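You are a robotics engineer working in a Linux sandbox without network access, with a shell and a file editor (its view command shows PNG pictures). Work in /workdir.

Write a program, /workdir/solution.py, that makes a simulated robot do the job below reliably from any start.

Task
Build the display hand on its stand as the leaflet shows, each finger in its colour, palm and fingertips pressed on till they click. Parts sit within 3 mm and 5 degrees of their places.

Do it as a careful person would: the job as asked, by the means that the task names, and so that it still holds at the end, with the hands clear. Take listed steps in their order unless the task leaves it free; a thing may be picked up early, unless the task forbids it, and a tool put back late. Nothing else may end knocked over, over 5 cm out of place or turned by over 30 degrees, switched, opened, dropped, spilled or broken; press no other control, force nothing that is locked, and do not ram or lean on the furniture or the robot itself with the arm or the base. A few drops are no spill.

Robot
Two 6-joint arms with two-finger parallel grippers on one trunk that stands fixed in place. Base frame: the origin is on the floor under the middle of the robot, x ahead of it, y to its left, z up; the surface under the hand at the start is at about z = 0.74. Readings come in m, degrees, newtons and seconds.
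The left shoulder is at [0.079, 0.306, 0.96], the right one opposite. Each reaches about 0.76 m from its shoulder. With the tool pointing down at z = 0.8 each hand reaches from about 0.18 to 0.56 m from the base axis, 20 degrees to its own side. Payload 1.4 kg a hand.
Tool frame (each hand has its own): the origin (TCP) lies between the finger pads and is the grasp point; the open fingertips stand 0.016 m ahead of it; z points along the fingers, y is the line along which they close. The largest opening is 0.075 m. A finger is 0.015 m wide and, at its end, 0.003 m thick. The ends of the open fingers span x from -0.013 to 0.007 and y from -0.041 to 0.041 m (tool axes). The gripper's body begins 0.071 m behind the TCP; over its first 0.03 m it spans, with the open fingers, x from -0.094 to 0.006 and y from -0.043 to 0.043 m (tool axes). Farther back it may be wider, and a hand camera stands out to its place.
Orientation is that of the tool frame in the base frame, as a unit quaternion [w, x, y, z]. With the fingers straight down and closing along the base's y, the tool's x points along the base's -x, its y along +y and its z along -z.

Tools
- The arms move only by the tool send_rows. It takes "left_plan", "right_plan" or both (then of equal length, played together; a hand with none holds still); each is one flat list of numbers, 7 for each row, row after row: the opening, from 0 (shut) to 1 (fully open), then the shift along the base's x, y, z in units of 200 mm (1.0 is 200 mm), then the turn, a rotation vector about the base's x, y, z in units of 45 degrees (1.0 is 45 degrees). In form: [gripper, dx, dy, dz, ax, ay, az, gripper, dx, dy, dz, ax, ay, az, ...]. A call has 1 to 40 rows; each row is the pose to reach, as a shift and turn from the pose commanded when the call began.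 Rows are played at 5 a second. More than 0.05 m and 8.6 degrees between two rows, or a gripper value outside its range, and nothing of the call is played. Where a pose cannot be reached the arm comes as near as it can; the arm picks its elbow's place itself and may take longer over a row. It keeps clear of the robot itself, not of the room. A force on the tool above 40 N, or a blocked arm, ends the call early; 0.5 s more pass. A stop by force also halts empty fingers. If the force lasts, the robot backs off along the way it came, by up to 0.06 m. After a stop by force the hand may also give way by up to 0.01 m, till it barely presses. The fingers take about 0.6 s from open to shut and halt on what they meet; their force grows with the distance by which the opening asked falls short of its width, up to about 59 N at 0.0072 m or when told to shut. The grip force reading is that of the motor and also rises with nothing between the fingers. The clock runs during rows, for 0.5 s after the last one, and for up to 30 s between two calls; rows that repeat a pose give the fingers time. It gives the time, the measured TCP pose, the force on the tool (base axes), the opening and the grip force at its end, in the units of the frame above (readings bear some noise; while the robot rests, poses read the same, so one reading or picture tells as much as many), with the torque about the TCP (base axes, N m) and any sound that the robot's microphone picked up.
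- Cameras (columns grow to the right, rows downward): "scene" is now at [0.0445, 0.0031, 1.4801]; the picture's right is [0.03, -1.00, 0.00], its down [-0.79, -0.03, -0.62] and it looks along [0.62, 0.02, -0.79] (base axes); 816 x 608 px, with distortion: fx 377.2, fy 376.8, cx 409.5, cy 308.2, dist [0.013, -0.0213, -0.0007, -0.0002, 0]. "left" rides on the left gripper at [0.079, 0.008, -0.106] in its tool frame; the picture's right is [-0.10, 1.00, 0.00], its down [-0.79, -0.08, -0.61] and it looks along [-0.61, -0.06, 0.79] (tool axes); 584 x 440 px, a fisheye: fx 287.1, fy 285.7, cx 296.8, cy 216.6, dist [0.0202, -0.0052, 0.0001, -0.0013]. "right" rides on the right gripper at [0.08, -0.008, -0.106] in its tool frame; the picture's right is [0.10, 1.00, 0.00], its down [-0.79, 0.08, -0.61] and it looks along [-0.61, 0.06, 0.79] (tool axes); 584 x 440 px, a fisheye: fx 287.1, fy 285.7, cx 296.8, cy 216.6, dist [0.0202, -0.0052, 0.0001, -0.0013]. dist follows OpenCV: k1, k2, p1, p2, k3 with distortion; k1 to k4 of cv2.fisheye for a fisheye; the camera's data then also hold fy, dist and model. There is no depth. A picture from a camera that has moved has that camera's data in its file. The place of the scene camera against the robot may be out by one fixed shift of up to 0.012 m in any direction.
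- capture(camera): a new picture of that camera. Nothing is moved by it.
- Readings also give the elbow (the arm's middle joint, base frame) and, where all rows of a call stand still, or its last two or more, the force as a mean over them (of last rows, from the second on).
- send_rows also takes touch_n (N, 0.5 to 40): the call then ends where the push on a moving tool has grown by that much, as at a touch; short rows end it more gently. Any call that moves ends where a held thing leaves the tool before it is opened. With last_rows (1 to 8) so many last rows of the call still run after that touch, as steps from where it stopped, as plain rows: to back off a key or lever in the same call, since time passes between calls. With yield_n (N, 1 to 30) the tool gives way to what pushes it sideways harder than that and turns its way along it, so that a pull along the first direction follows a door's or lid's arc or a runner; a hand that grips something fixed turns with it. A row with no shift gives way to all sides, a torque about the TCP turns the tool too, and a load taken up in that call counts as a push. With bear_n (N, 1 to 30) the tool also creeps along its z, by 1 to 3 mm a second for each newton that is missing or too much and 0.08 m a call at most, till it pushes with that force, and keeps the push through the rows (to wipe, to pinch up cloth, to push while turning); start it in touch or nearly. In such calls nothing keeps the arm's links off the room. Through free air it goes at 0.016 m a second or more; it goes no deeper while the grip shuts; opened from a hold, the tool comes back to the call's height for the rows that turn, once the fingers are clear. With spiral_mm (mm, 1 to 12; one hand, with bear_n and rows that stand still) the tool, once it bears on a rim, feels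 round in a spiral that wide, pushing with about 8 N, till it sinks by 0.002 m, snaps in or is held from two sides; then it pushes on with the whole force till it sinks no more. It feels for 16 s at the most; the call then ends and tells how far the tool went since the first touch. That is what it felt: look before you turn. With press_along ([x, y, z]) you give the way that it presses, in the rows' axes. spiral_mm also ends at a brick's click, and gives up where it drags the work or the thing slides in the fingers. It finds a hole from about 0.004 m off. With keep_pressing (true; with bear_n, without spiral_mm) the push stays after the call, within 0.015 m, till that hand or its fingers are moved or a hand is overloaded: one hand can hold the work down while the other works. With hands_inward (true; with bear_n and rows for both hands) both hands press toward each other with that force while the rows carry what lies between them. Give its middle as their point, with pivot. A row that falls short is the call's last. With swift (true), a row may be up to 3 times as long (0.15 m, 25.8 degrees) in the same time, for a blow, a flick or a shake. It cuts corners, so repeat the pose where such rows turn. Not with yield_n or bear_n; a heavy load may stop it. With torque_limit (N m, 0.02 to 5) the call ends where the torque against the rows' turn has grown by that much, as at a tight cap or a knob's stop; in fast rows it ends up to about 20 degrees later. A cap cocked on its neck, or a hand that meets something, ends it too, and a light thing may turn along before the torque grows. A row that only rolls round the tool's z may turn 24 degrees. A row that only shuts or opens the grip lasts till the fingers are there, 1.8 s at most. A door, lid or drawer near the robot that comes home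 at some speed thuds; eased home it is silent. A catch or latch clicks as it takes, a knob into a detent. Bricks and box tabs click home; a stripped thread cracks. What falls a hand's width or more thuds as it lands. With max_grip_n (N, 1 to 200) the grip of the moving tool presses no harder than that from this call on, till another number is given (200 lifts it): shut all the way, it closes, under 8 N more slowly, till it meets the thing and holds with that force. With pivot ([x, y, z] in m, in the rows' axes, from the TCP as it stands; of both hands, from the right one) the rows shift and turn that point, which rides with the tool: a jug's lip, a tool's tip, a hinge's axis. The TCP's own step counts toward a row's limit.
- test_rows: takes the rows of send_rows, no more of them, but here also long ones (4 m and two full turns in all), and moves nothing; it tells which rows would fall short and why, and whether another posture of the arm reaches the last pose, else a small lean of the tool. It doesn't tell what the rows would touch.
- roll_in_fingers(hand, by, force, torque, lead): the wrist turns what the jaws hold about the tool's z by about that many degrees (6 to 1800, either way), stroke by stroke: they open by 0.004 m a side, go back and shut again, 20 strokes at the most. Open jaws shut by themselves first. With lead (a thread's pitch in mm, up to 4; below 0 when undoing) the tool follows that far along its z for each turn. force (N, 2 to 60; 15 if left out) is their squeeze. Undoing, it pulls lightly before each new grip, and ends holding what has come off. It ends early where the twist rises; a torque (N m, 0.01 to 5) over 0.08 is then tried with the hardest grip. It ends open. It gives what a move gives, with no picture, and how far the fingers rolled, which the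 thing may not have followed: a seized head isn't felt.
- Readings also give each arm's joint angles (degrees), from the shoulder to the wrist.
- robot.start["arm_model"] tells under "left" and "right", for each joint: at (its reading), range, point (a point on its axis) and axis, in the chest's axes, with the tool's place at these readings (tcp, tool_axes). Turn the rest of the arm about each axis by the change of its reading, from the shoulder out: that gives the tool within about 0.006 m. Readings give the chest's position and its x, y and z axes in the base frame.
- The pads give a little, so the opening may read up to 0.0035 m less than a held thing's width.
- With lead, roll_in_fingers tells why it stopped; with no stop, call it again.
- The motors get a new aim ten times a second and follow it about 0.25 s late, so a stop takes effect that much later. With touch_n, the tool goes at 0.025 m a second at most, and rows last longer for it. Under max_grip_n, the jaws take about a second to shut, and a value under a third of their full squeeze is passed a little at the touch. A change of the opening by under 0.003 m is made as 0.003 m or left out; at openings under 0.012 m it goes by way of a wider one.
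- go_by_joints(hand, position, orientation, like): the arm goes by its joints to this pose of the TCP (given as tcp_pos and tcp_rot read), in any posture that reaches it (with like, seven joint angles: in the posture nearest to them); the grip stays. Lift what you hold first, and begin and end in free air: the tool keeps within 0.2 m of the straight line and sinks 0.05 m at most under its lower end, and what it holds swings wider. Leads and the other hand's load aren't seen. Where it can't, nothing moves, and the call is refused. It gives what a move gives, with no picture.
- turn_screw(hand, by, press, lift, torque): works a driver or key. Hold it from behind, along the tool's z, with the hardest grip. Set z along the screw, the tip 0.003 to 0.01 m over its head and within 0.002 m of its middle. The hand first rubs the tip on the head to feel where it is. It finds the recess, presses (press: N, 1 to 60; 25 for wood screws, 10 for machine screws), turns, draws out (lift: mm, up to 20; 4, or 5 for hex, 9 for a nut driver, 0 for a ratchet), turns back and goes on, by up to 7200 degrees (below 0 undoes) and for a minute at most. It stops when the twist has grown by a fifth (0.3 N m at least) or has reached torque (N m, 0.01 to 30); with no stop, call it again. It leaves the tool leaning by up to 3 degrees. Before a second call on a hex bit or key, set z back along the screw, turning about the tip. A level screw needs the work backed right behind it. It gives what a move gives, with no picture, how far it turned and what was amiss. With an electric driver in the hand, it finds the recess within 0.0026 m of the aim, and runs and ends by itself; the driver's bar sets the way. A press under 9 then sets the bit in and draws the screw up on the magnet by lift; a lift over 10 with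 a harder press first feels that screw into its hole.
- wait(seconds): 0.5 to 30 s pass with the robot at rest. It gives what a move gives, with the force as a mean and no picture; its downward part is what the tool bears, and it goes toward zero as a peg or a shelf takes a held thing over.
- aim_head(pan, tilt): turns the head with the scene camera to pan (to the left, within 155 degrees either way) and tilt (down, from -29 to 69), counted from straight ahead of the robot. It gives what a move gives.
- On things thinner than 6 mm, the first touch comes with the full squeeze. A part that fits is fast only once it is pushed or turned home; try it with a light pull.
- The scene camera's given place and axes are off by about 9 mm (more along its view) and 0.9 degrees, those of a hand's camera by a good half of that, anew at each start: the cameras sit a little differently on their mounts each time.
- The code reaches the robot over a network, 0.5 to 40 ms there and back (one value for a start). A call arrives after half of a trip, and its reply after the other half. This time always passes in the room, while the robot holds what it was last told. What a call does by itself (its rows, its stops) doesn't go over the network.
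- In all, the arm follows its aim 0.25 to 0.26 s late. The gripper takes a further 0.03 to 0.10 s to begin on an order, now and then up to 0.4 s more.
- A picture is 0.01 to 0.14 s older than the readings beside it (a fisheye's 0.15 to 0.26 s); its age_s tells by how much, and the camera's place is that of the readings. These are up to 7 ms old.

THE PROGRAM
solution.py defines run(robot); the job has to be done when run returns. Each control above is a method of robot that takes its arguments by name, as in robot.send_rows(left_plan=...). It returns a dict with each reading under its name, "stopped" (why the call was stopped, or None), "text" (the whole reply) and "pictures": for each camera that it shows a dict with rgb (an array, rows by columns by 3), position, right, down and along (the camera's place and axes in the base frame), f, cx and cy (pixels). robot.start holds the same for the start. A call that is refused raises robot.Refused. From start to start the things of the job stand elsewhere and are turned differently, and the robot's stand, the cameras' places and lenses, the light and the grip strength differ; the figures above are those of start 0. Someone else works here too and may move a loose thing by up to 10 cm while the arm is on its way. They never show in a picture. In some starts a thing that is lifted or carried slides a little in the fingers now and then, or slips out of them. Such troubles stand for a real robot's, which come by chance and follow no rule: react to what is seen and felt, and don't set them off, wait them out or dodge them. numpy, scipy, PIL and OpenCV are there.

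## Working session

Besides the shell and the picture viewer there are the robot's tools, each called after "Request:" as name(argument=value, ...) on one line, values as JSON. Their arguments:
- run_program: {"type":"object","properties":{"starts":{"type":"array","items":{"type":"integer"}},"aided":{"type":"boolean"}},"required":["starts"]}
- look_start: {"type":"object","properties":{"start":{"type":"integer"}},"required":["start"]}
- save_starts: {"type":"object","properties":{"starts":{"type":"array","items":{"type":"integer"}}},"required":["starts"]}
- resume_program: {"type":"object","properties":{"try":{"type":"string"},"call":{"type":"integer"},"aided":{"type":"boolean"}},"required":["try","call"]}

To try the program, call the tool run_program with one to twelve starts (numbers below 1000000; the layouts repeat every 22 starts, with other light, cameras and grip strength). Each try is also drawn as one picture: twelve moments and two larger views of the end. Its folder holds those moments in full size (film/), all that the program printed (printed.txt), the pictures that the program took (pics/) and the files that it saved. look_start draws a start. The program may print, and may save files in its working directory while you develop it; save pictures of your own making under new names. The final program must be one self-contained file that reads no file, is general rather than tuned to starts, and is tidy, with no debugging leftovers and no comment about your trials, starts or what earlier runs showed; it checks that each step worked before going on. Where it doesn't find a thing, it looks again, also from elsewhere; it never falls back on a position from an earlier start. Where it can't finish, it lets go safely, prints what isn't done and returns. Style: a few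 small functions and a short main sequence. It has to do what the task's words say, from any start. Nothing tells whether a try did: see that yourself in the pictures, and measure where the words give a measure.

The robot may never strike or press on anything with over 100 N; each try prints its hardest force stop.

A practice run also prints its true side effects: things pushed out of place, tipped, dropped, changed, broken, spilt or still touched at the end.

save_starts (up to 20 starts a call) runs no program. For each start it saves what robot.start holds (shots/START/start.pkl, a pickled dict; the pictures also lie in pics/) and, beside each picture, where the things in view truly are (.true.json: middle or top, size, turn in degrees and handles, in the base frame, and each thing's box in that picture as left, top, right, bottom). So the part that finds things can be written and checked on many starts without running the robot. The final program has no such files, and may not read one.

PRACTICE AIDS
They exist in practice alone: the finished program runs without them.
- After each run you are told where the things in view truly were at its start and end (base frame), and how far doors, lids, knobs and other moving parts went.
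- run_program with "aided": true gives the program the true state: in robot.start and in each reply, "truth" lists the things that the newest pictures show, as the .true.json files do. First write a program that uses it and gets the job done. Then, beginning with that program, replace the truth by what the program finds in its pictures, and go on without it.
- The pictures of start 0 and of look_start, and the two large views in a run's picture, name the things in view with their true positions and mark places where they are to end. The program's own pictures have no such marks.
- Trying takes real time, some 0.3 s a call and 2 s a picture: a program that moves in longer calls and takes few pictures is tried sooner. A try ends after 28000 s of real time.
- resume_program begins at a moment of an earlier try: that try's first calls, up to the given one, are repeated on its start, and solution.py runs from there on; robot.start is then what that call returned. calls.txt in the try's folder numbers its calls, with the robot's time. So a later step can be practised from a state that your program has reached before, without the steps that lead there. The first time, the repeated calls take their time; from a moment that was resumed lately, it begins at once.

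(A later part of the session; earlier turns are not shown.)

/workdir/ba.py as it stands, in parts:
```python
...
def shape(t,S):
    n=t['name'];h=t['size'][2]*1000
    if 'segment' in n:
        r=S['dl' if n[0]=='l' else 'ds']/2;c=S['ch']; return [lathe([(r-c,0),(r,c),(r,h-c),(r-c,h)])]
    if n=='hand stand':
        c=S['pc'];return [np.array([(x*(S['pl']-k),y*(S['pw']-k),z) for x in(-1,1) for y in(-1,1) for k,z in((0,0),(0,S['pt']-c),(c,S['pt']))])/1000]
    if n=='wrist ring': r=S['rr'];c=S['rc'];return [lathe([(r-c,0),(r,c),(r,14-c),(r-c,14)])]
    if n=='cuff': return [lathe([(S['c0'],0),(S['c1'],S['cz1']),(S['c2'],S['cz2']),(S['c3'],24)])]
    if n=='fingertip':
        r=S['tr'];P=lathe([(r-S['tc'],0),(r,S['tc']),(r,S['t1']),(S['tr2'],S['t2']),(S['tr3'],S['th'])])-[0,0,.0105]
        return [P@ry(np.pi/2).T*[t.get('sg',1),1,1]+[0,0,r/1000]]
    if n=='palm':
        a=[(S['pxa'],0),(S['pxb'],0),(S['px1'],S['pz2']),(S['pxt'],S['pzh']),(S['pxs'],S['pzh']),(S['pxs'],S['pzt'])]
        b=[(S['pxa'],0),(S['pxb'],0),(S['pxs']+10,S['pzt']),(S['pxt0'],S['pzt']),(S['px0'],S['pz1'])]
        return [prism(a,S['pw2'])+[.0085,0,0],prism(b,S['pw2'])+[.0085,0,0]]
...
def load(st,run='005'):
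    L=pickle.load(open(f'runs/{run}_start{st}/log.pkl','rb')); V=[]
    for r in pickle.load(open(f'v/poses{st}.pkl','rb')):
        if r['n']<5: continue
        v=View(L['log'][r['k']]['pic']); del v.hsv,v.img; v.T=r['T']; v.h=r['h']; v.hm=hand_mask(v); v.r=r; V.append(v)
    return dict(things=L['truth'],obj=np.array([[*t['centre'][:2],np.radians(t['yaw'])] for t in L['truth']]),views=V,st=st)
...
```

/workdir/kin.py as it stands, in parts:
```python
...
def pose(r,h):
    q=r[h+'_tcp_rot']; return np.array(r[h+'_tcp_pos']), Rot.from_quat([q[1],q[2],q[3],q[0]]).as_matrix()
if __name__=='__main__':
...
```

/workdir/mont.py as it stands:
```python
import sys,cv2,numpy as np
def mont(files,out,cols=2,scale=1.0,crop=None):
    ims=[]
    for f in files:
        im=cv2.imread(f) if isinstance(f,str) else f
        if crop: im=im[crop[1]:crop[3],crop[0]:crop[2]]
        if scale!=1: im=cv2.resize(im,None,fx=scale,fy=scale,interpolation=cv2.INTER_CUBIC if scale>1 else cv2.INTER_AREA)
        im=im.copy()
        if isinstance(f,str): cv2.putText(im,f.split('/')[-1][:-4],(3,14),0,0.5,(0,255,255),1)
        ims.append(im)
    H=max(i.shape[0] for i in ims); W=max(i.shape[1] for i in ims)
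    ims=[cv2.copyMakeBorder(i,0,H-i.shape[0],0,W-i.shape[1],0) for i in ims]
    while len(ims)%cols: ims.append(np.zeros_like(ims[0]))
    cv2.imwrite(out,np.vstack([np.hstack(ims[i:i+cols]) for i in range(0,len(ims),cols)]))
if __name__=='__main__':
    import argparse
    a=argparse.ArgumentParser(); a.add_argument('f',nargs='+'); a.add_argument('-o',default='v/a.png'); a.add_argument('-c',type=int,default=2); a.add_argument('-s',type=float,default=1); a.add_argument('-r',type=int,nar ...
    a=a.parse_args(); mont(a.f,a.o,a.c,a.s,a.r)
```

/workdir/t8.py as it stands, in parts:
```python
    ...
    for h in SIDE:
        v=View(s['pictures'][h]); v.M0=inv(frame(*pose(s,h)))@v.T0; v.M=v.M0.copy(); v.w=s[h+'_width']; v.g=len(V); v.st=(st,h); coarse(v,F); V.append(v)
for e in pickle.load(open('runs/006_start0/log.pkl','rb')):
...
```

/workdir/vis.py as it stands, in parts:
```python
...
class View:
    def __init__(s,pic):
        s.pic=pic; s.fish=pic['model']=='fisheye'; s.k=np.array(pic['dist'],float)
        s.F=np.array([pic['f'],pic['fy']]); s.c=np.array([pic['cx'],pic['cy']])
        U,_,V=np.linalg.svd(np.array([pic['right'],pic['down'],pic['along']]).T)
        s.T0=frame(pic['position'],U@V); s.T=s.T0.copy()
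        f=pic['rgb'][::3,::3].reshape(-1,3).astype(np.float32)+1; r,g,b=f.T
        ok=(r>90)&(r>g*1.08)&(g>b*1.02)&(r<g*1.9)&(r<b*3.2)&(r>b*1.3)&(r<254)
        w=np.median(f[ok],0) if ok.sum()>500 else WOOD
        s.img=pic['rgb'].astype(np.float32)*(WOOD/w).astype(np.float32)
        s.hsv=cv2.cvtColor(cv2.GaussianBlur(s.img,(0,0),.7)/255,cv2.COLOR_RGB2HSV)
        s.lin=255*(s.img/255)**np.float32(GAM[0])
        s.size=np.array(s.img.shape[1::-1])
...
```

View /workdir/v/a.png

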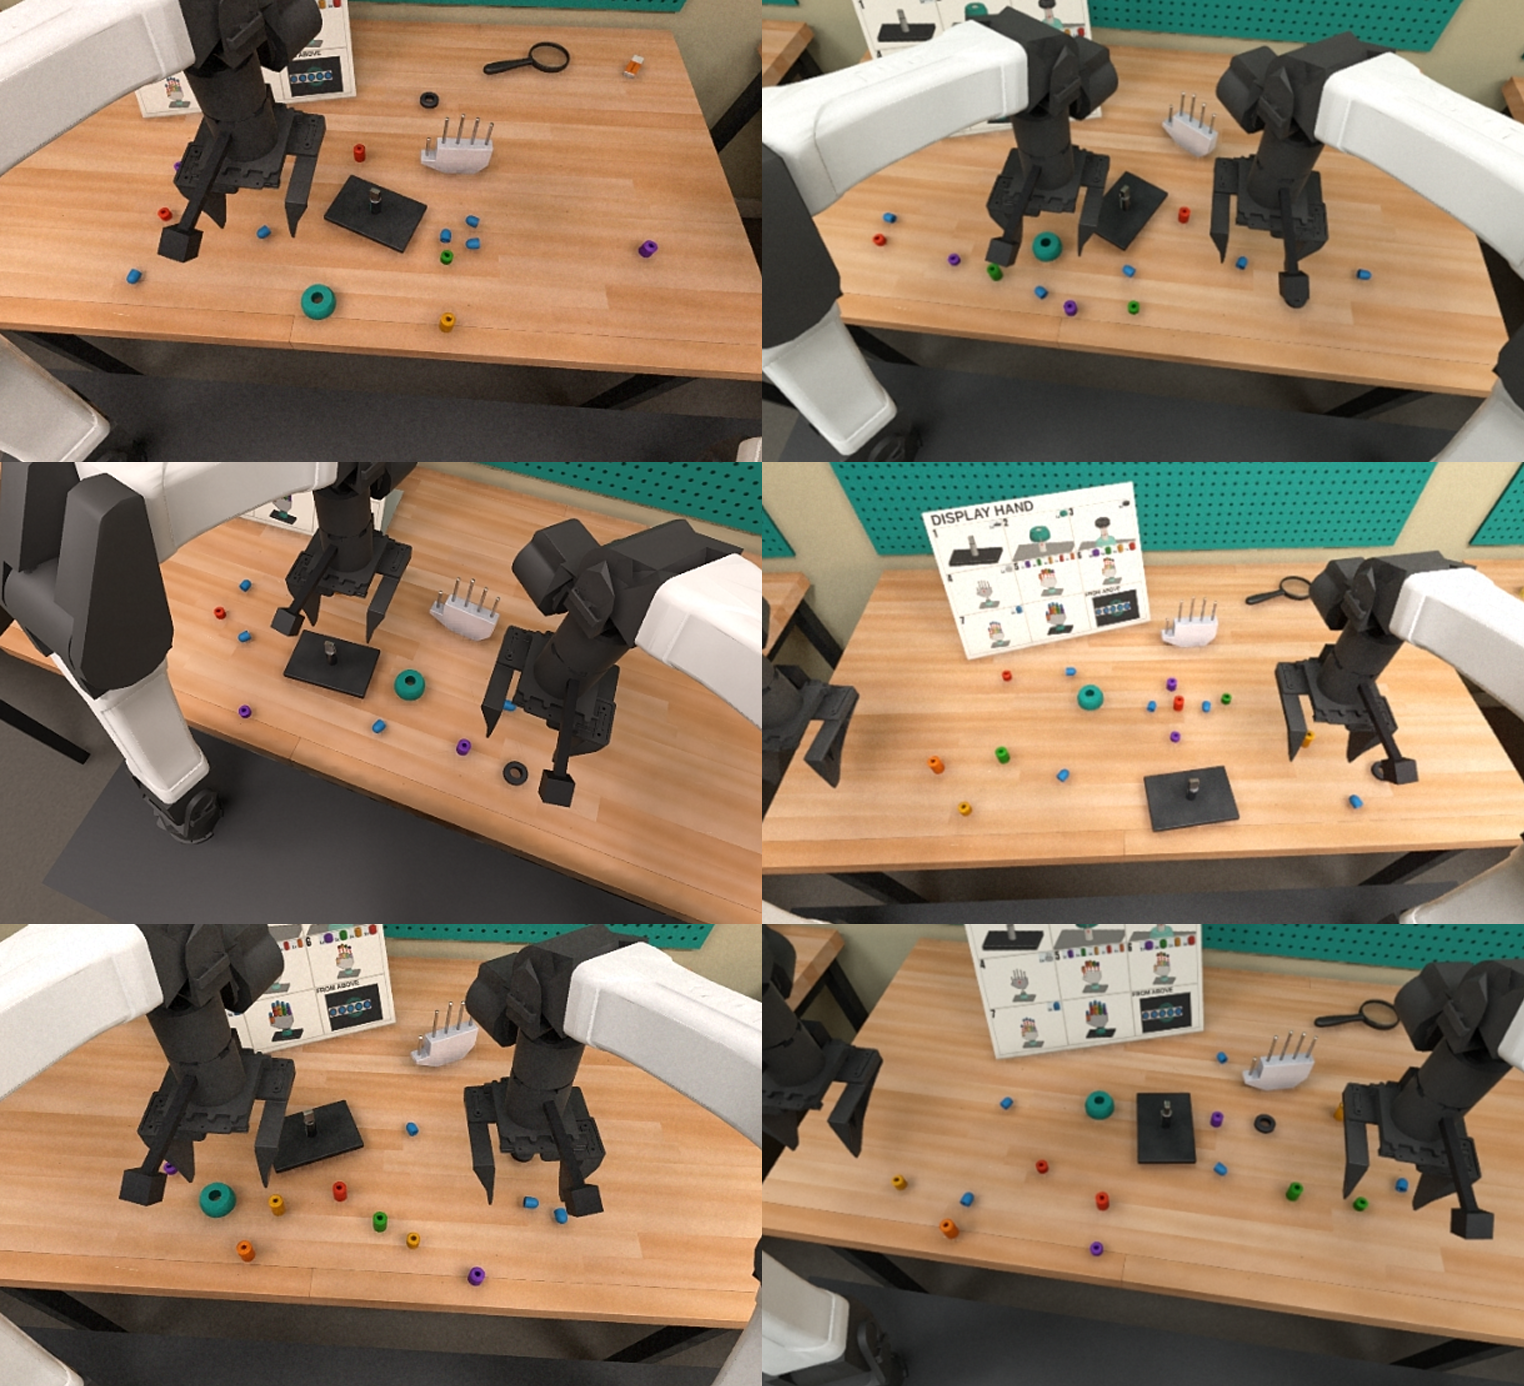

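```bash
mkdir -p /workdir/src; cd /workdir; cat > src/a_base.py <<'E'
"""Builds the display hand on its stand: cuff, wrist ring, palm, long and short segments, fingertips.

One Kalman filter holds the poses of all parts together with the errors of both arms and their
cameras, and is fed with the parts' outlines in every picture. Grips are chosen by inverse
kinematics and a clearance model; a part that can't go straight to its place is set down in between.
"""
import itertools

import cv2
import numpy as np
from scipy.spatial import ConvexHull
from scipy.spatial.transform import Rotation

MM, DEG = 0.001, np.pi / 180
TABLE = 0.74
UP = np.array([0, 0, 1.0])
SIDE = {"left": 1, "right": -1}


# ---------------------------------------------------------------- geometry

def unit(v):
    return v / np.linalg.norm(v, axis=-1, keepdims=True)


def turn(x=0.0, y=0.0, z=0.0):
    """The rotation matrix of a rotation vector."""
    return cv2.Rodrigues(np.array([x, y, z], float))[0]


def frame(p=(0, 0, 0), R=np.eye(3)):
    T = np.eye(4)
    T[:3, :3], T[:3, 3] = R, p
    return T


def inverse(T):
    return frame(-T[:3, :3].T @ T[:3, 3], T[:3, :3].T)


def apply(T, points):
    return np.asarray(points) @ T[:3, :3].T + T[:3, 3]


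def rotvec(R):
    return Rotation.from_matrix(R[:3, :3]).as_rotvec()


def adjoint(T):
    A = np.zeros((6, 6))
    A[:3, :3] = A[3:, 3:] = T[:3, :3]
    A[:3, 3:] = np.cross(T[:3, 3], T[:3, :3].T).T
    return A


def heading(v):
    return np.arctan2(v[1], v[0])


def wrap(angle, period=2 * np.pi):
    return (angle + period / 2) % period - period / 2


# ---------------------------------------------------------------- arm kinematics

UPPER_ARM, FOREARM, WRIST = 0.264, np.array([-0.06, 0, 0.245]), 0.0739
WRIST_TO_TCP = np.array([0.044, 0, 0.1663])
LOWEST, HIGHEST = np.radians([-140, -88, 14, -88, -88, -118]), np.radians([140, 118, 175, 88, 88, 118])


def shoulder(hand):
    return np.array([0.06, 0.3 * SIDE[hand], 0.96])


def tool_axes(yaw, lean):
    """Fingers down and closing level, leaning toward the direction yaw."""
    return turn(z=yaw) @ turn(y=np.pi - lean)


def forward(hand, q):
    """The tool's frame, and a point and an axis for each joint."""
    R = turn(z=q[0])
    points, across = [shoulder(hand), shoulder(hand) + 0.02 * R[:, 0]], R[:, 1]
    for angle, link in zip(q[1:4], (UPPER_ARM * UP, FOREARM, WRIST * UP)):
        R = R @ turn(y=angle)
        points.append(points[-1] + R @ link)
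    swing, R = R[:, 0], R @ turn(x=q[4]) @ turn(z=q[5])
    return (frame(points[-1] + R @ WRIST_TO_TCP, R), np.array(points + points[-1:]),
            np.array([UP, across, across, across, swing, R[:, 2]]))


def joints_for(hand, T):
    """The joint angles that give a tool frame; None beyond the arm's length."""
    w = apply(T, -WRIST_TO_TCP) - shoulder(hand)
    M = turn(z=-heading(w)) @ T[:3, :3]
    pitch = np.arctan2(M[0, 2], M[2, 2]) % (2 * np.pi)
    r, z = np.hypot(w[0], w[1]) - 0.02 - WRIST * np.sin(pitch), w[2] - WRIST * np.cos(pitch)
    fore = np.linalg.norm(FOREARM)
    cosine = (r * r + z * z - UPPER_ARM ** 2 - fore ** 2) / (2 * UPPER_ARM * fore)
    if abs(cosine) > 1:
        return None
    bend = np.arccos(cosine)
    lift = np.arctan2(r, z) - np.arctan2(fore * np.sin(bend), UPPER_ARM + fore * cosine)
    elbow = bend + np.arctan2(-FOREARM[0], FOREARM[2])
    return np.array([heading(w), lift, elbow, pitch - lift - elbow, -np.arcsin(M[1, 2]), np.arctan2(M[1, 0], M[1, 1])])


def gravity_torque(hand, q):
    T, points, axes = forward(hand, q)
    masses = np.array([0, 1.47, 0.98, 0.47, 0.40, 0.85])
    centres = np.vstack([(points[:-1] + points[1:]) / 2, apply(T, [-0.03, 0, -0.097])])
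    moments = np.cumsum((masses[:, None] * centres)[::-1], 0)[::-1] - np.cumsum(masses[::-1])[::-1, None] * points
    return (np.cross(moments, -9.81 * UP) * axes).sum(1)


# ---------------------------------------------------------------- shapes

class Solid:
    """A convex piece, given by its corners in mm. The outline of a shiny one isn't measured."""

    def __init__(self, corners, shiny=False):
        self.corners, self.shiny = np.asarray(corners, float) * MM, shiny
        self.planes = np.unique(ConvexHull(self.corners).equations.round(6), axis=0)
        self.middle = (self.corners.min(0) + self.corners.max(0)) / 2
        self.reach = np.linalg.norm(self.corners - self.middle, axis=1).max()

    def distances(self, points):
        return points @ self.planes[:, :3].T + self.planes[:, 3]

    def skin(self, step=4 * MM):
        """Points spread over the surface."""
        axes = [np.linspace(a, b, int((b - a) / step) + 2) for a, b in zip(self.corners.min(0), self.corners.max(0))]
        grid = np.stack(np.meshgrid(*axes), -1).reshape(-1, 3)
        d = self.distances(grid)
        return (grid - self.planes[d.argmax(1), :3] * d.max(1)[:, None])[abs(d.max(1)) < step / 2]

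    def entered_at(self, origin, rays):
        """How far along each ray the solid begins; infinite for a miss."""
        rate = rays @ self.planes[:, :3].T + 1e-12
        t = -self.distances(origin) / rate
        near, far = np.where(rate < 0, t, 0).max(1), np.where(rate > 0, t, np.inf).min(1)
        return np.where(near < far, near, np.inf)


def lathe(profile, x=0, sides=32, shiny=False):
    angles = np.arange(sides) * 2 * np.pi / sides
    return Solid([(x + r * np.cos(a), r * np.sin(a), z) for r, z in profile for a in angles], shiny)


def bead(diameter, height, chamfer):
    r = diameter / 2
    return lathe([(r - chamfer, 0), (r, chamfer), (r, height - chamfer), (r - chamfer, height)])


def slab(outline, thickness, shiny=False):
    return Solid([(x, y, z) for x, z in outline for y in (-thickness / 2, thickness / 2)], shiny)


def box(xs, ys, zs, shiny=False):
    return Solid(list(itertools.product(xs, ys, zs)), shiny)


# finger colour: (pin's x on the palm, height of its foot, lengths of its segments), in mm
DIGITS = {"orange": (-62, 35, (34,)), "red": (-36, 69, (31, 18)), "yellow": (-12, 69, (36, 22)),
          "green": (12, 69, (32, 19)), "purple": (36, 69, (25, 15))}
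PIN_STUB = 11
PLATE, CUFF_HEIGHT, RING_HEIGHT, TENON_TOP = 12, 24, 14, 74
STAND_SHAPE = [box((-75, 75), (-50, 50), (0, PLATE)), lathe([(9, PLATE), (9, 52)], sides=12, shiny=True),
               box((-7, 7), (-4, 4), (52, TENON_TOP), shiny=True)]
CUFF_SHAPE = [lathe([(26.6, 0), (27, 10), (22.6, CUFF_HEIGHT)])]
RING_SHAPE = [bead(38, RING_HEIGHT, 2.8)]
TIP_SHAPE = [lathe([(9, 0), (9, 12), (7.2, 17.6), (3, 21)])]
PALM_SHAPE = [slab([(-27.4, 0), (27.4, 0), (47.4, 26.6), (47.6, 69), (-46.1, 69), (-46.1, 26.6)], 24.3),
              slab([(-27.4, 0), (0, 0), (0, 35), (-71, 35), (-71.4, 26)], 24.3)]
PALM_SHAPE += [lathe([(2.5, foot), (2.5, foot + sum(lengths) + PIN_STUB)], x, 8, shiny=True)
               for x, foot, lengths in DIGITS.values()]

# One finger's outline as its camera sees it: (x, distance from the pad's face, z) in the tool's axes, in mm.
FINGER = np.array([(6.5, 23.2, -52.1), (6.1, 21.3, -45.9), (6.1, 13.9, -28), (6.1, 7.6, -13), (5.5, 5.6, 0), (5.9, 2.6, 15.3),
                   (4.6, 0, 16), (-6, 0, 16), (-19.3, 0, 1), (-28.8, 0, -14), (-38.9, 0, -29)])
FINGER_PIECES = [[(x, y, z) for z, back, thick in levels for x in (6, back) for y in (0, thick)]
                 for levels in ([(16, -6, 2.8), (1, -19.3, 5.5), (-13, -28.3, 7.6)], [(-13, -28.3, 7.6), (-45, -55, 21.3)],
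                                [(-45, -55, 21.3), (-71, -94, 24)])]
FINGER_SOLIDS = {side: [Solid(np.multiply(piece, (1, side, 1))) for piece in FINGER_PIECES] for side in (1, -1)}
GRIPPER_SOLIDS = [box((-96, 8), (-50, 50), (-112, -70)), box((62, 97), (-26, 26), (-124, -88)),
                  box((0, 80), (-18, 18), (-135, -105)), lathe([(36, -205), (36, -110)], -44, 8)]
OPEN = 0.075


def finger_solids(width):
    return [(solid, frame([0, side * width / 2, 0])) for side in (1, -1) for solid in FINGER_SOLIDS[side]]
E
cat > src/b_see.py <<'E'


# ---------------------------------------------------------------- pictures

WOOD = np.array([215.0, 160, 115])
GAMMA = 1.4
# colour: (range of hue, least saturation, how far outside the true outline its edge shows in px)
COLOURS = {"red": ((-12, 15), 0.68, 0), "orange": ((15, 30), 0.74, 0), "yellow": ((30, 52), 0.72, 0),
           "green": ((75, 135), 0.45, 0), "teal": ((155, 187), 0.45, -0.1), "blue": ((190, 222), 0.45, -0.55),
           "purple": ((255, 305), 0.38, 0), "white": (None, None, -0.35), "dark": (None, None, -0.5)}


def white_balance(rgb):
    """The gains that give the table's wood its standard colour."""
    pixels = rgb[::3, ::3].reshape(-1, 3) + 1.0
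    r, g, b = pixels.T
    wood = (r > 90) & (r > 1.08 * g) & (g > 1.02 * b) & (r < 1.9 * g) & (r < 3.2 * b) & (r > 1.3 * b) & (r < 254)
    return (WOOD / np.median(pixels[wood], 0) if wood.sum() > 500 else np.ones(3)).astype(np.float32)


def sample(image, uv):
    uv = uv.astype(np.float32)
    return cv2.remap(image, uv[..., 0], uv[..., 1], cv2.INTER_LINEAR, borderMode=cv2.BORDER_REPLICATE)


class Picture:
    """One picture with its lens. Points are given in the camera's axes."""

    def __init__(self, shot, gain):
        self.fisheye, self.k = shot["model"] == "fisheye", np.array(shot["dist"], float)
        self.focal, self.centre = np.array([shot["f"], shot["fy"]]), np.array([shot["cx"], shot["cy"]])
        self.size = np.array(shot["rgb"].shape[1::-1])
        self.rgb = shot["rgb"] * gain / np.float32(255)
        self.linear = self.rgb ** np.float32(GAMMA)
        self.hsv = cv2.split(cv2.cvtColor(cv2.GaussianBlur(self.rgb, (0, 0), 0.7), cv2.COLOR_RGB2HSV))
        self.masks = {}

    def pixels(self, X):
        k = self.k
        if self.fisheye:
            r = np.hypot(X[..., 0], X[..., 1]) + 1e-12
            angle = np.arctan2(r, X[..., 2])
            a = np.minimum(angle ** 2, 1.8)
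            scale = angle * (1 + a * (k[0] + a * (k[1] + a * (k[2] + a * k[3])))) / r
            return X[..., :2] * scale[..., None] * self.focal + self.centre
        m = X[..., :2] / X[..., 2:]
        a = np.minimum((m * m).sum(-1, keepdims=True), 2.2)
        skew = 2 * m * (m @ k[[3, 2]])[..., None] + a * k[[3, 2]]
        return (m * (1 + a * (k[0] + a * (k[1] + a * k[4]))) + skew) * self.focal + self.centre

    def rays(self, uv):
        m = (uv - self.centre) / self.focal
        for _ in range(5):
            r = np.linalg.norm(m, axis=-1, keepdims=True) + 1e-12
            ray = np.concatenate([m / r * np.sin(r), np.cos(r)] if self.fisheye else [m, np.ones_like(r)], -1)
            m = m + (uv - self.pixels(ray)) / self.focal
        return unit(ray)

    def slopes(self, X, normals):
        """How far the pixels of X move along their normals for each twist of the thing."""
        moved = self.pixels(X + 1e-5 * np.eye(3)[:, None]) - self.pixels(X)
        g = (moved * normals).sum(-1).T / 1e-5
        return np.hstack([g, np.cross(X, g)])

    def shows(self, uv):
        inside = ((uv > 5) & (uv < self.size - 6)).all(-1)
        return inside & (np.linalg.norm(uv - self.centre, axis=-1) < (290 if self.fisheye else np.inf))

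    def mask(self, colour):
        if colour not in self.masks:
            hue, saturation, value = self.hsv
            if colour == "dark":
                mask = (value < 0.42) & (saturation < 0.45)
            elif colour == "white":
                mask = (value > 0.42) & (saturation < 0.27)
            elif colour == "wood":
                mask = (hue > 12) & (hue < 42) & (saturation > 0.25) & (saturation < 0.72) & (value > 0.35)
            else:
                (low, high), least, _ = COLOURS[colour]
                mask = ((hue - low) % 360 < high - low) & (saturation > least) & (value > 0.2)
            self.masks[colour] = mask.astype(np.float32)
        return self.masks[colour]

    def blobs(self, colour):
        """The middle and the area of each patch of a colour."""
        mask = cv2.morphologyEx(self.mask(colour), cv2.MORPH_CLOSE, np.ones((3, 3)))
        outlines = cv2.findContours(mask.astype(np.uint8), cv2.RETR_LIST, cv2.CHAIN_APPROX_NONE)[0]
        moments = [cv2.moments(o) for o in outlines if cv2.contourArea(o, True) < -10]
        return [(np.array([m["m10"], m["m01"]]) / m["m00"], m["m00"]) for m in moments]

    def outline(self, corners):
        """Points along the outline of a convex piece, their pixels and their outward normals."""
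        ahead = unit(corners.mean(0))
        depth = corners @ ahead
        if depth.min() < 0.005 or ahead[2] < 0.3:
            return np.zeros((0, 3)), np.zeros((0, 2)), np.zeros((0, 2))
        right = unit(np.array([ahead[2], 0, -ahead[0]]))
        flat = corners @ np.array([right, np.cross(ahead, right)]).T / depth[:, None] * self.focal[0]
        start = cv2.convexHull(flat.astype(np.float32), returnPoints=False)[:, 0]
        end = np.roll(start, -1)
        run = np.r_[0, np.cumsum(np.linalg.norm(flat[end] - flat[start], axis=1) + 1e-9)]
        count = int(np.clip(run[-1] / 2.5, 20, 200))
        at = np.interp((np.arange(count) + 0.5) / count * run[-1], run, np.arange(len(run)))
        first, last = corners[start[at.astype(int)]], corners[end[at.astype(int)]]
        return self.along(first + (last - first) * (at % 1)[:, None], last - first)

    def along(self, X, tangents):
        uv = self.pixels(X)
        return X, uv, unit(self.pixels(X + 1e-4 * unit(tangents)) - uv)[:, ::-1] * (1, -1)

    def match(self, colour, uv, normals, reach):
        """The shift at which an outline best holds a colour and has none of it outside, and how well."""
        step = max(1, reach / 14)
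        shifts = np.mgrid[-reach:reach + 0.1:step, -reach:reach + 0.1:step].reshape(2, -1).T
        band = np.clip(np.ptp(uv, axis=0).max() / 12, 1.5, 3 + step) * normals
        at, mask = uv + shifts[:, None], self.mask(colour)
        scores = (sample(mask, at - band) - sample(mask, at + band)).mean(1)
        near = scores >= scores.max() - 0.03
        near &= np.linalg.norm(shifts - shifts[scores.argmax()], axis=1) <= 3 * step
        return scores.max(), shifts[near].mean(0)

    def edges(self, colour, uv, normals, reach):
        """How far out along each normal the edge of a colour lies; nan where there is none."""
        t = np.arange(-reach - 2, reach + 2.01, 0.5)
        line = uv[:, None] + normals[:, None] * t[:, None]
        profile, member = sample(self.linear, line), sample(self.mask(colour), line)
        inner = (profile * member[..., None]).sum((0, 1)) / (member.sum() + 1e-9)
        outer = profile[:, -2:].mean(1)
        if colour == "dark":
            contrast = -outer
        else:
            contrast = inner - outer * (outer @ inner / ((outer ** 2).sum(1) + 0.002))[:, None]
        level = (profile * unit(contrast + 1e-9)[:, None]).sum(2)
        fall = cv2.filter2D(level, -1, np.array([[1, 2, 2, 0, -2, -2, -1]]) / 5)[:, 3:-3]
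        k = (fall * (1 - 0.4 * (t[3:-3] / (reach + 0.5)) ** 2))[:, 1:-1].argmax(1) + 1
        rows = np.arange(len(k))
        before, peak, after = fall[rows, k - 1], fall[rows, k], fall[rows, k + 1]
        offset = t[k + 3] + np.clip((before - after) / np.minimum(before - 2 * peak + after, -1e-9) / 4, -0.5, 0.5)
        held = sample(self.mask(colour), uv[:, None] + normals[:, None] * (offset[:, None] - (2, 3))[..., None]).max(1)
        sound = (peak > 0.02) & (peak >= np.maximum(before, after)) & (held > 0.4)
        return np.where(sound, offset - COLOURS[colour][2], np.nan)


# ---------------------------------------------------------------- the filter

class Belief:
    """Mean and covariance of the small corrections to all poses and to the arms' models."""

    def __init__(self):
        self.x, self.P = np.zeros(0), np.zeros((0, 0))

    def block(self, spread):
        first = len(self.x)
        self.x, self.P = np.pad(self.x, (0, len(spread))), np.pad(self.P, (0, len(spread)))
        self.fade(slice(first, len(self.x)), 0, spread)
        return slice(first, len(self.x))

    def fade(self, block, keep, spread):
        """Keeps a share of what is known of a block and adds noise to it."""
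        self.x[block] *= keep
        self.P[block] *= keep
        self.P[:, block] *= keep
        self.P[block, block] += np.diag(np.square(spread))

    def fuse(self, prior, H, b):
        """One Gauss-Newton step from a prior, with evidence H, b linearised at the present mean."""
        x, P = prior
        used = np.flatnonzero(np.diag(H))
        H = H[np.ix_(used, used)]
        gain = np.linalg.solve(np.eye(len(used)) + H @ P[np.ix_(used, used)], H @ P[used])
        P = P - P[:, used] @ gain
        self.P = (P + P.T) / 2
        self.x = x + self.P[:, used] @ (b[used] + H @ (self.x - x)[used])


class Node:
    """A frame that rides on a parent, or on the room; the filter corrects it about a pivot."""

    def __init__(self, belief):
        self.belief, self.block = belief, belief.block(np.zeros(6))
        self.parent, self.pivot, self.rest = None, np.eye(4), np.eye(4)

    def put(self, parent, T, spread, pivot=None):
        """Sets the frame anew in its parent's axes; spread is in mm and degrees."""
        self.parent, self.pivot = parent, frame(T[:3, 3] if pivot is None else pivot)
        self.rest = inverse(self.pivot) @ T
        self.loosen(spread, keep=0)

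    def loosen(self, spread, keep=1):
        self.belief.fade(self.block, keep, np.multiply(spread, [MM] * 3 + [DEG] * 3))

    def local(self):
        x = self.belief.x[self.block]
        return self.pivot @ frame(x[:3], turn(*x[3:])) @ self.rest

    def pose(self):
        return self.parent.pose() @ self.local() if self.parent else self.local()

    def twists(self):
        """The frame's twist in the room for each of the filter's corrections."""
        J = self.parent.twists() if self.parent else np.zeros((6, len(self.belief.x)))
        pivot = self.pivot @ frame(self.belief.x[self.block][:3])
        J[:, self.block] = adjoint(self.parent.pose() @ pivot if self.parent else pivot)
        return J


class ArmModel:
    """Where a tool truly is: its readings corrected for the base, joint offsets, flex, play and a passing rest."""
    FLEX = np.radians([0, 0.04, 0.02, 0.5, 0.7, 0])
    REST = np.radians([0.08, 0.06, 0.06, 0.12, 0.12, 0.15])

    def __init__(self, belief, hand, q):
        self.belief, self.hand, self.q, self.sides = belief, hand, q, np.zeros(6)
        self.base = belief.block([10 * MM] * 3 + [1 * DEG] * 2)
        self.errors = belief.block(np.r_[[2 * DEG] * 6, np.radians([0, 0.08, 0.1, 0.3, 0.5, 0.5]), [0.15 * DEG] * 6, self.REST])
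        self.moved_to(q)

    def moved_to(self, q):
        keep = 0.9 * np.exp(-np.linalg.norm(q - self.q) / 0.4)
        self.belief.fade(slice(self.errors.stop - 6, self.errors.stop), keep, self.REST * np.sqrt(1 - keep ** 2))
        self.q, self.torque, self.sides = q, gravity_torque(self.hand, q), self.sides_at(q)

    def sides_at(self, q):
        """On which side of its play each joint lies: where gravity holds it, else behind its last motion."""
        trailing = np.clip(self.sides - (q - self.q) / (0.15 * DEG), -1, 1)
        return np.clip(trailing + gravity_torque(self.hand, q) / 0.08, -1, 1)

    def slack(self, torque, sides):
        offset, flex, play, rest = self.belief.x[self.errors].reshape(4, 6)
        return offset + (self.FLEX + flex) * torque + play * sides + rest

    def footing(self):
        x, at = self.belief.x[self.base], shoulder(self.hand)
        return frame(at + x[:3], turn(*x[3:])) @ frame(-at)

    def pose(self):
        return self.footing() @ forward(self.hand, self.q + self.slack(self.torque, self.sides))[0]

    def twists(self):
        _, points, axes = forward(self.hand, self.q + self.slack(self.torque, self.sides))
        joints = adjoint(self.footing()) @ np.hstack([np.cross(points, axes), axes]).T
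        J = np.zeros((6, len(self.belief.x)))
        J[:, self.base] = adjoint(frame(apply(self.footing(), shoulder(self.hand))))[:, :5]
        J[:, self.errors] = np.hstack([joints, joints * self.torque, joints * self.sides, joints])
        return J

    def readings_for(self, T):
        """The joint readings at which the tool is truly at T; None beyond the arm's length."""
        q = joints_for(self.hand, inverse(self.footing()) @ T)
        if q is None:
            return None
        torque = gravity_torque(self.hand, q)
        return q - self.slack(torque, self.sides_at(q - self.slack(torque, self.sides)))


class Thing(Node):
    """A part of the kit. Its frame lies under its middle, with z up as it stands in the finished hand."""

    def __init__(self, belief, name, colour, solids):
        super().__init__(belief)
        self.name, self.colour, self.solids = name, colour, solids
        self.skin = np.vstack([solid.skin() for solid in solids])
        self.radius, self.height = solids[0].corners[:, 1].max(), solids[0].corners[:, 2].max()
        self.round = len(solids) == 1
        self.known = self.lost = False

    def middle(self):
        return apply(self.pose(), self.solids[0].middle)

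    def resting_poses(self, fallen):
        """The ways it can lie on the table with its middle over the origin."""
        yaws = np.arange(0, 360, 15 if self.round else 6) * DEG
        turns = [np.eye(3)] if self.round else [turn(z=yaw) for yaw in yaws]
        if self.round and (fallen or self.colour == "blue"):
            turns += [turn(z=yaw) @ turn(y=np.pi / 2) for yaw in yaws]
        middle, corners = self.solids[0].middle, self.solids[0].corners
        return [frame(np.r_[-(R @ middle)[:2], TABLE - (corners @ R[2]).min()], R) for R in turns]

    def lay(self, T, spread=10):
        """Takes it to rest on the table at about T."""
        spins = not self.round or abs(T[2, 2]) < 0.5
        self.put(None, T, [spread, spread, 0.1, 0, 0, min(2 * spread, 10) * spins], apply(T, self.solids[0].middle))
        self.known, self.lost = True, False


class Sight:
    """Finds the things in one picture and corrects the filter by their outlines."""

    def __init__(self, belief, things, picture, camera, screens):
        self.belief, self.things, self.picture, self.camera, self.screens = belief, things, picture, camera, screens
        self.fits, self.expected = {}, set()

    def solids_in_view(self):
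        view = inverse(self.camera.pose())
        placed = [(thing, view @ thing.pose()) for thing in self.things if thing.known and not thing.lost]
        return [(thing, solid, T) for thing, T in placed for solid in thing.solids] + [(None, *s) for s in self.screens]

    def contour(self, thing, T, solids):
        """The unhidden part of a thing's outline at T, and what share of the whole that is."""
        pieces = [(s, self.picture.outline(apply(T, s.corners))) for s in thing.solids if not s.shiny]
        X, uv, normals = (np.vstack(column) for column in zip(*(piece for _, piece in pieces)))
        owner = np.concatenate([np.full(len(piece[0]), thing.solids.index(s)) for s, piece in pieces])
        seen, outer = self.picture.shows(uv), np.ones(len(uv), bool)
        if seen.any():
            rays, depth = self.picture.rays(uv + 2 * normals), np.linalg.norm(X, axis=1)
            for index, solid in enumerate(thing.solids if not thing.round else []):
                outer &= (owner == index) | np.isinf(solid.entered_at(inverse(T)[:3, 3], rays @ T[:3, :3]))
            for other, solid, S in solids:
                middle = apply(S, solid.middle)
                if other is not thing and (middle @ middle - (rays @ middle).max() ** 2) < solid.reach ** 2:
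                    entry = solid.entered_at(inverse(S)[:3, 3], rays @ S[:3, :3])
                    alike = thing.colour == (other.colour if other else "dark") or (thing.colour == "white" and solid.shiny)
                    seen &= entry > (1e3 if alike else depth + 1 * MM)
        seen &= outer
        return X[seen], uv[seen], normals[seen], seen.sum() / max(outer.sum(), 1)

    def relative(self, thing):
        view = inverse(self.camera.pose())
        return view @ thing.pose(), adjoint(view) @ (thing.twists() - self.camera.twists())

    def sight_roughly(self):
        """Looks for each thing, the largest first, as far around its place as the filter leaves open."""
        eye, found, solids = self.camera.pose()[:3, 3], [], self.solids_in_view()
        known = [thing for thing in self.things if thing.known and not thing.lost]
        for thing in sorted(known, key=lambda t: np.linalg.norm(t.middle() - eye) / t.solids[0].reach):
            T, J = self.relative(thing)
            X, uv, normals, share = self.contour(thing, T, solids)
            if share < 0.3 or len(uv) < 12 or np.linalg.norm(T[:3, 3]) > (0.55 if self.picture.fisheye else 2):
                continue
            if share > 0.7:
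                self.expected.add(thing)
            G = self.picture.slopes(np.tile(X.mean(0), (2, 1)), np.eye(2)) @ J
            doubt = np.sqrt(np.linalg.eigvalsh(G @ self.belief.P @ G.T)[1])
            score, shift = self.picture.match(thing.colour, uv, normals, np.clip(3.5 * doubt, 2, 60))
            if score > (0.55 if doubt > 3 else 0.4) and (share > 0.55 or doubt < 3):
                found.append(thing)
                if doubt > 1:
                    weight = (1 + 0.015 * np.ptp(uv, axis=0).max()) ** -2
                    self.belief.fuse((self.belief.x, self.belief.P), weight * G.T @ G, weight * G.T @ shift)
                    solids = self.solids_in_view()
        return found

    def evidence(self, colour, X, uv, normals, reach):
        """What the edges near an outline say of its twist, allowing for an unknown blur and shift; and their fit."""
        offsets = self.picture.edges(colour, uv, normals, reach)
        weights = np.nan_to_num(1 / (1 + (offsets / (0.4 * reach)) ** 2) ** 2)
        A = np.hstack([self.picture.slopes(X, normals), normals, np.ones((len(X), 1))])
        weighted = A.T * weights / 0.5 ** 2
        H, b = weighted @ A + np.diag([0] * 6 + [0.2 ** -2] * 3), weighted @ np.nan_to_num(offsets)
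        K = H[:6, 6:] @ np.linalg.inv(H[6:, 6:])
        return H[:6, :6] - K @ H[6:, :6], b[:6] - K @ b[6:], weights.mean()

    def sight_closely(self, things, prior, reaches=(5, 3, 2, 2)):
        for reach in reaches:
            H, b, solids, self.fits = np.zeros_like(prior[1]), np.zeros_like(prior[0]), self.solids_in_view(), {}
            for thing in things:
                T, J = self.relative(thing)
                X, uv, normals, _ = self.contour(thing, T, solids)
                if len(uv) >= 10:
                    Ht, bt, self.fits[thing] = self.evidence(thing.colour, X, uv, normals, reach)
                    H, b = H + J.T @ Ht @ J, b + J.T @ bt
            self.belief.fuse(prior, H, b)

    def try_pose(self, thing, T, solids):
        """Slides and spins a pose on the table till its outline lies on the picture's edges."""
        view = inverse(self.camera.pose())
        for reach in (4, 3, 2, 2):
            X, uv, normals, share = self.contour(thing, view @ T, solids)
            if share < 0.55 or len(uv) < 10:
                return 0, T
            H, b, fit = self.evidence(thing.colour, X, uv, normals, reach)
            pivot = frame(apply(T, thing.solids[0].middle))
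            J = adjoint(view @ pivot)[:, [0, 1, 2, 5]]
            x = np.linalg.solve(J.T @ H @ J + np.diag([1e4, 1e4, 1e5, 30]), J.T @ b)
            T = pivot @ frame(x[:3], turn(z=x[3])) @ inverse(pivot) @ T
        return fit if sample(self.picture.mask("wood"), uv[None] + 4 * normals).mean() > 0.4 else 0, T

    def candidates(self, thing, fallen):
        """(fit, pose) for each patch of its colour that could be this thing lying on the table."""
        camera, solids = self.camera.pose(), self.solids_in_view()
        rests, out = thing.resting_poses(fallen), []
        for middle, area in self.picture.blobs(thing.colour):
            ray = camera[:3, :3] @ self.picture.rays(middle)
            span = (TABLE + thing.height / 2 - camera[2, 3]) / min(ray[2], -1e-3)
            spot, size = camera[:3, 3] + span * ray, thing.solids[0].reach / span * self.picture.focal[0]
            if not (0.25 < area / size ** 2 < 8 and 0.1 < spot[0] < 0.9 and abs(spot[1]) < 0.75):
                continue
            guesses = []
            for rest in rests:
                T = frame(np.r_[spot[:2], 0]) @ rest
                _, uv, normals, share = self.contour(thing, inverse(camera) @ T, [])
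                if share > 0.55:
                    score, shift = self.picture.match(thing.colour, uv, normals, np.ceil(0.3 * size))
                    ray = camera[:3, :3] @ self.picture.rays(middle + shift)
                    moved = camera[:3, 3] + (spot[2] - camera[2, 3]) / ray[2] * ray
                    guesses.append((score, frame(moved - spot) @ T))
            guesses = sorted((g for g in guesses if g[0] > 0.4), key=lambda g: -g[0])[:6]
            out += sorted((self.try_pose(thing, T, solids) for _, T in guesses), key=lambda c: -c[0])[:1]
        return out

    def recover(self, missing, fallen):
        """Gives patches that nothing explains to the missing things that they fit best."""
        offers = [(fit, thing, T) for thing in missing for fit, T in self.candidates(thing, fallen) if fit > 0.55]
        near = lambda thing, T: 0.1 * min(np.linalg.norm((thing.pose() - T)[:2, 3]), 0.2) / 0.2 * thing.known
        found = []
        for fit, thing, T in sorted(offers, key=lambda o: near(*o[1:]) - o[0]):
            spot = apply(T, thing.solids[0].middle)
            if thing not in found and all(np.linalg.norm(other.middle() - spot) > 0.75 * (other.radius + thing.radius)
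                                          for other in self.things if other.known and not other.lost):
                T[2, 3] = TABLE - (thing.solids[0].corners @ T[2, :3]).min()
                thing.lay(T, 20)
                found.append(thing)
        return found

    def study(self, fallen=False):
        prior = self.belief.x.copy(), self.belief.P.copy()
        found = self.sight_roughly()
        self.sight_closely(found, prior)
        good = [thing for thing in found if self.fits.get(thing, 0) > 0.45]
        if len(good) < len(self.fits):
            self.sight_closely(good, prior, (2, 2))
        for thing in self.expected:
            thing.lost = thing not in good and thing.parent is None
        fits = self.fits
        missing = [thing for thing in self.things if thing.lost or not thing.known]
        found = self.recover(missing, fallen)
        if found:
            self.sight_closely(found, (self.belief.x.copy(), self.belief.P.copy()), (3, 2))
            self.fits.update(fits)
        return self.fits

    def measure_mount(self, width):
        """Corrects a hand camera's place on its gripper by the outline of the two open fingers."""
        at = np.arange(0.1, len(FINGER) - 1, 0.125)
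        steps = np.diff(FINGER, axis=0)[at.astype(int)]
        points = (FINGER[at.astype(int)] + steps * (at % 1)[:, None]) * MM + (0, width / 2, 0)
        points, steps = np.vstack([points, points * (1, -1, 1)]), np.vstack([-steps, steps * (1, -1, 1)])
        prior, view = (self.belief.x.copy(), self.belief.P.copy()), inverse(self.camera.local())
        X, _, normals = self.picture.along(apply(view, points), steps @ view[:3, :3].T)
        shifts = np.mgrid[-16:17:2, -16:17:2, -20:21:2].reshape(3, -1).T * MM
        uv = self.picture.pixels(X[::2] - (shifts @ view[:3, :3].T)[:, None])
        light = np.minimum(cv2.GaussianBlur(self.picture.hsv[2], (0, 0), 1.5), 0.6)
        scores = (sample(light, uv + 3 * normals[::2]) - sample(light, uv - 3 * normals[::2])).mean(1)
        self.belief.x[self.camera.block][:3] += shifts[(scores - 0.4 * np.linalg.norm(shifts, axis=1)).argmax()]
        for reach in (5, 3, 2, 2):
            view = inverse(self.camera.local())
            H, b, fit = self.evidence("dark", *self.picture.along(apply(view, points), steps @ view[:3, :3].T), reach)
            J = adjoint(inverse(self.camera.pose())) @ (self.camera.parent.twists() - self.camera.twists())
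            self.belief.fuse(prior, J.T @ H @ J, J.T @ b)
        return fit


def kit(belief):
    """All things of the job, by name."""
    things = [Thing(belief, "stand", "dark", STAND_SHAPE), Thing(belief, "cuff", "teal", CUFF_SHAPE),
              Thing(belief, "wrist ring", "dark", RING_SHAPE), Thing(belief, "palm", "white", PALM_SHAPE)]
    for colour, (_, _, lengths) in DIGITS.items():
        things += [Thing(belief, f"{kind} {colour} segment", colour, [bead(diameter, length, 2)])
                   for kind, diameter, length in zip(("long", "short"), (20.7, 19), lengths)]
    things += [Thing(belief, f"fingertip {n + 1}", "blue", TIP_SHAPE) for n in range(len(DIGITS))]
    return {thing.name: thing for thing in things}


def tool_reading(reading, hand):
    w, x, y, z = reading[hand + "_tcp_rot"]
    return frame(reading[hand + "_tcp_pos"], Rotation.from_quat([x, y, z, w]).as_matrix())


def camera_reading(shot):
    U, _, V = np.linalg.svd(np.array([shot["right"], shot["down"], shot["along"]]).T)
    return frame(shot["position"], U @ V)


class World:
    """All that is known of the things, the arms and the cameras."""

    def __init__(self, start):
        self.belief, shots = Belief(), start["pictures"]
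        self.things = kit(self.belief)
        self.gains = {name: white_balance(shot["rgb"]) for name, shot in shots.items()}
        self.cameras = {name: Node(self.belief) for name in shots}
        self.cameras["scene"].put(None, camera_reading(shots["scene"]), [10, 10, 10, 0.7, 0.7, 0.7])
        self.arms = {hand: ArmModel(self.belief, hand, joints_for(hand, tool_reading(start, hand))) for hand in SIDE}
        for hand, arm in self.arms.items():
            mount = inverse(tool_reading(start, hand)) @ camera_reading(shots[hand])
            self.cameras[hand].put(arm, mount, [5, 5, 5, 0.3, 0.3, 0.3])
            self.sight(hand, shots[hand], start).measure_mount(start[hand + "_width"])

    def sight(self, name, shot, reading):
        view = inverse(self.cameras[name].pose())
        screens = [(solid, view @ arm.pose() @ T) for hand, arm in self.arms.items()
                   for solid, T in finger_solids(reading[hand + "_width"])
                   + [(solid, np.eye(4)) for solid in GRIPPER_SOLIDS[:1 if hand == name else None]]]
        return Sight(self.belief, list(self.things.values()), Picture(shot, self.gains[name]), self.cameras[name], screens)
E
cat > dbg.py <<'E'
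import pickle,time,sys
np.set_printoptions(precision=2,suppress=True,linewidth=200)
def draw(s,scale=1.5):
    im=cv2.resize(np.clip(s.picture.rgb[...,::-1]*255,0,255).astype(np.uint8),None,fx=scale,fy=scale,interpolation=cv2.INTER_CUBIC)
    so=s.solids_in_view()
    for t in s.things:
        if not t.known: continue
        X,uv,n,sh=s.contour(t,s.relative(t)[0],so)
        c=(0,0,255) if t.lost else (0,255,255) if t in s.fits else (255,0,255)
        for u in uv: cv2.circle(im,tuple(map(int,np.round((u+.5)*scale-.5))),0,c,-1)
        if len(uv): cv2.putText(im,'%.2f'%s.fits.get(t,0),(int(uv[:,0].max()*scale)+2,int(uv[:,1].mean()*scale)),0,.35,c,1)
    return im
HCOL={.034:'long orange segment',.031:'long red segment',.018:'short red segment',.036:'long yellow segment',.022:'short yellow segment',.032:'long green segment',.019:'short green segment',.025:'long purple segment',.015:'short purple segment'}
def true_map(truth,w):
    out={}
    for t in truth:
        n=t['name']; c=np.array(t['centre'])
        if 'segment' in n: n=HCOL.get(t['size'][2])
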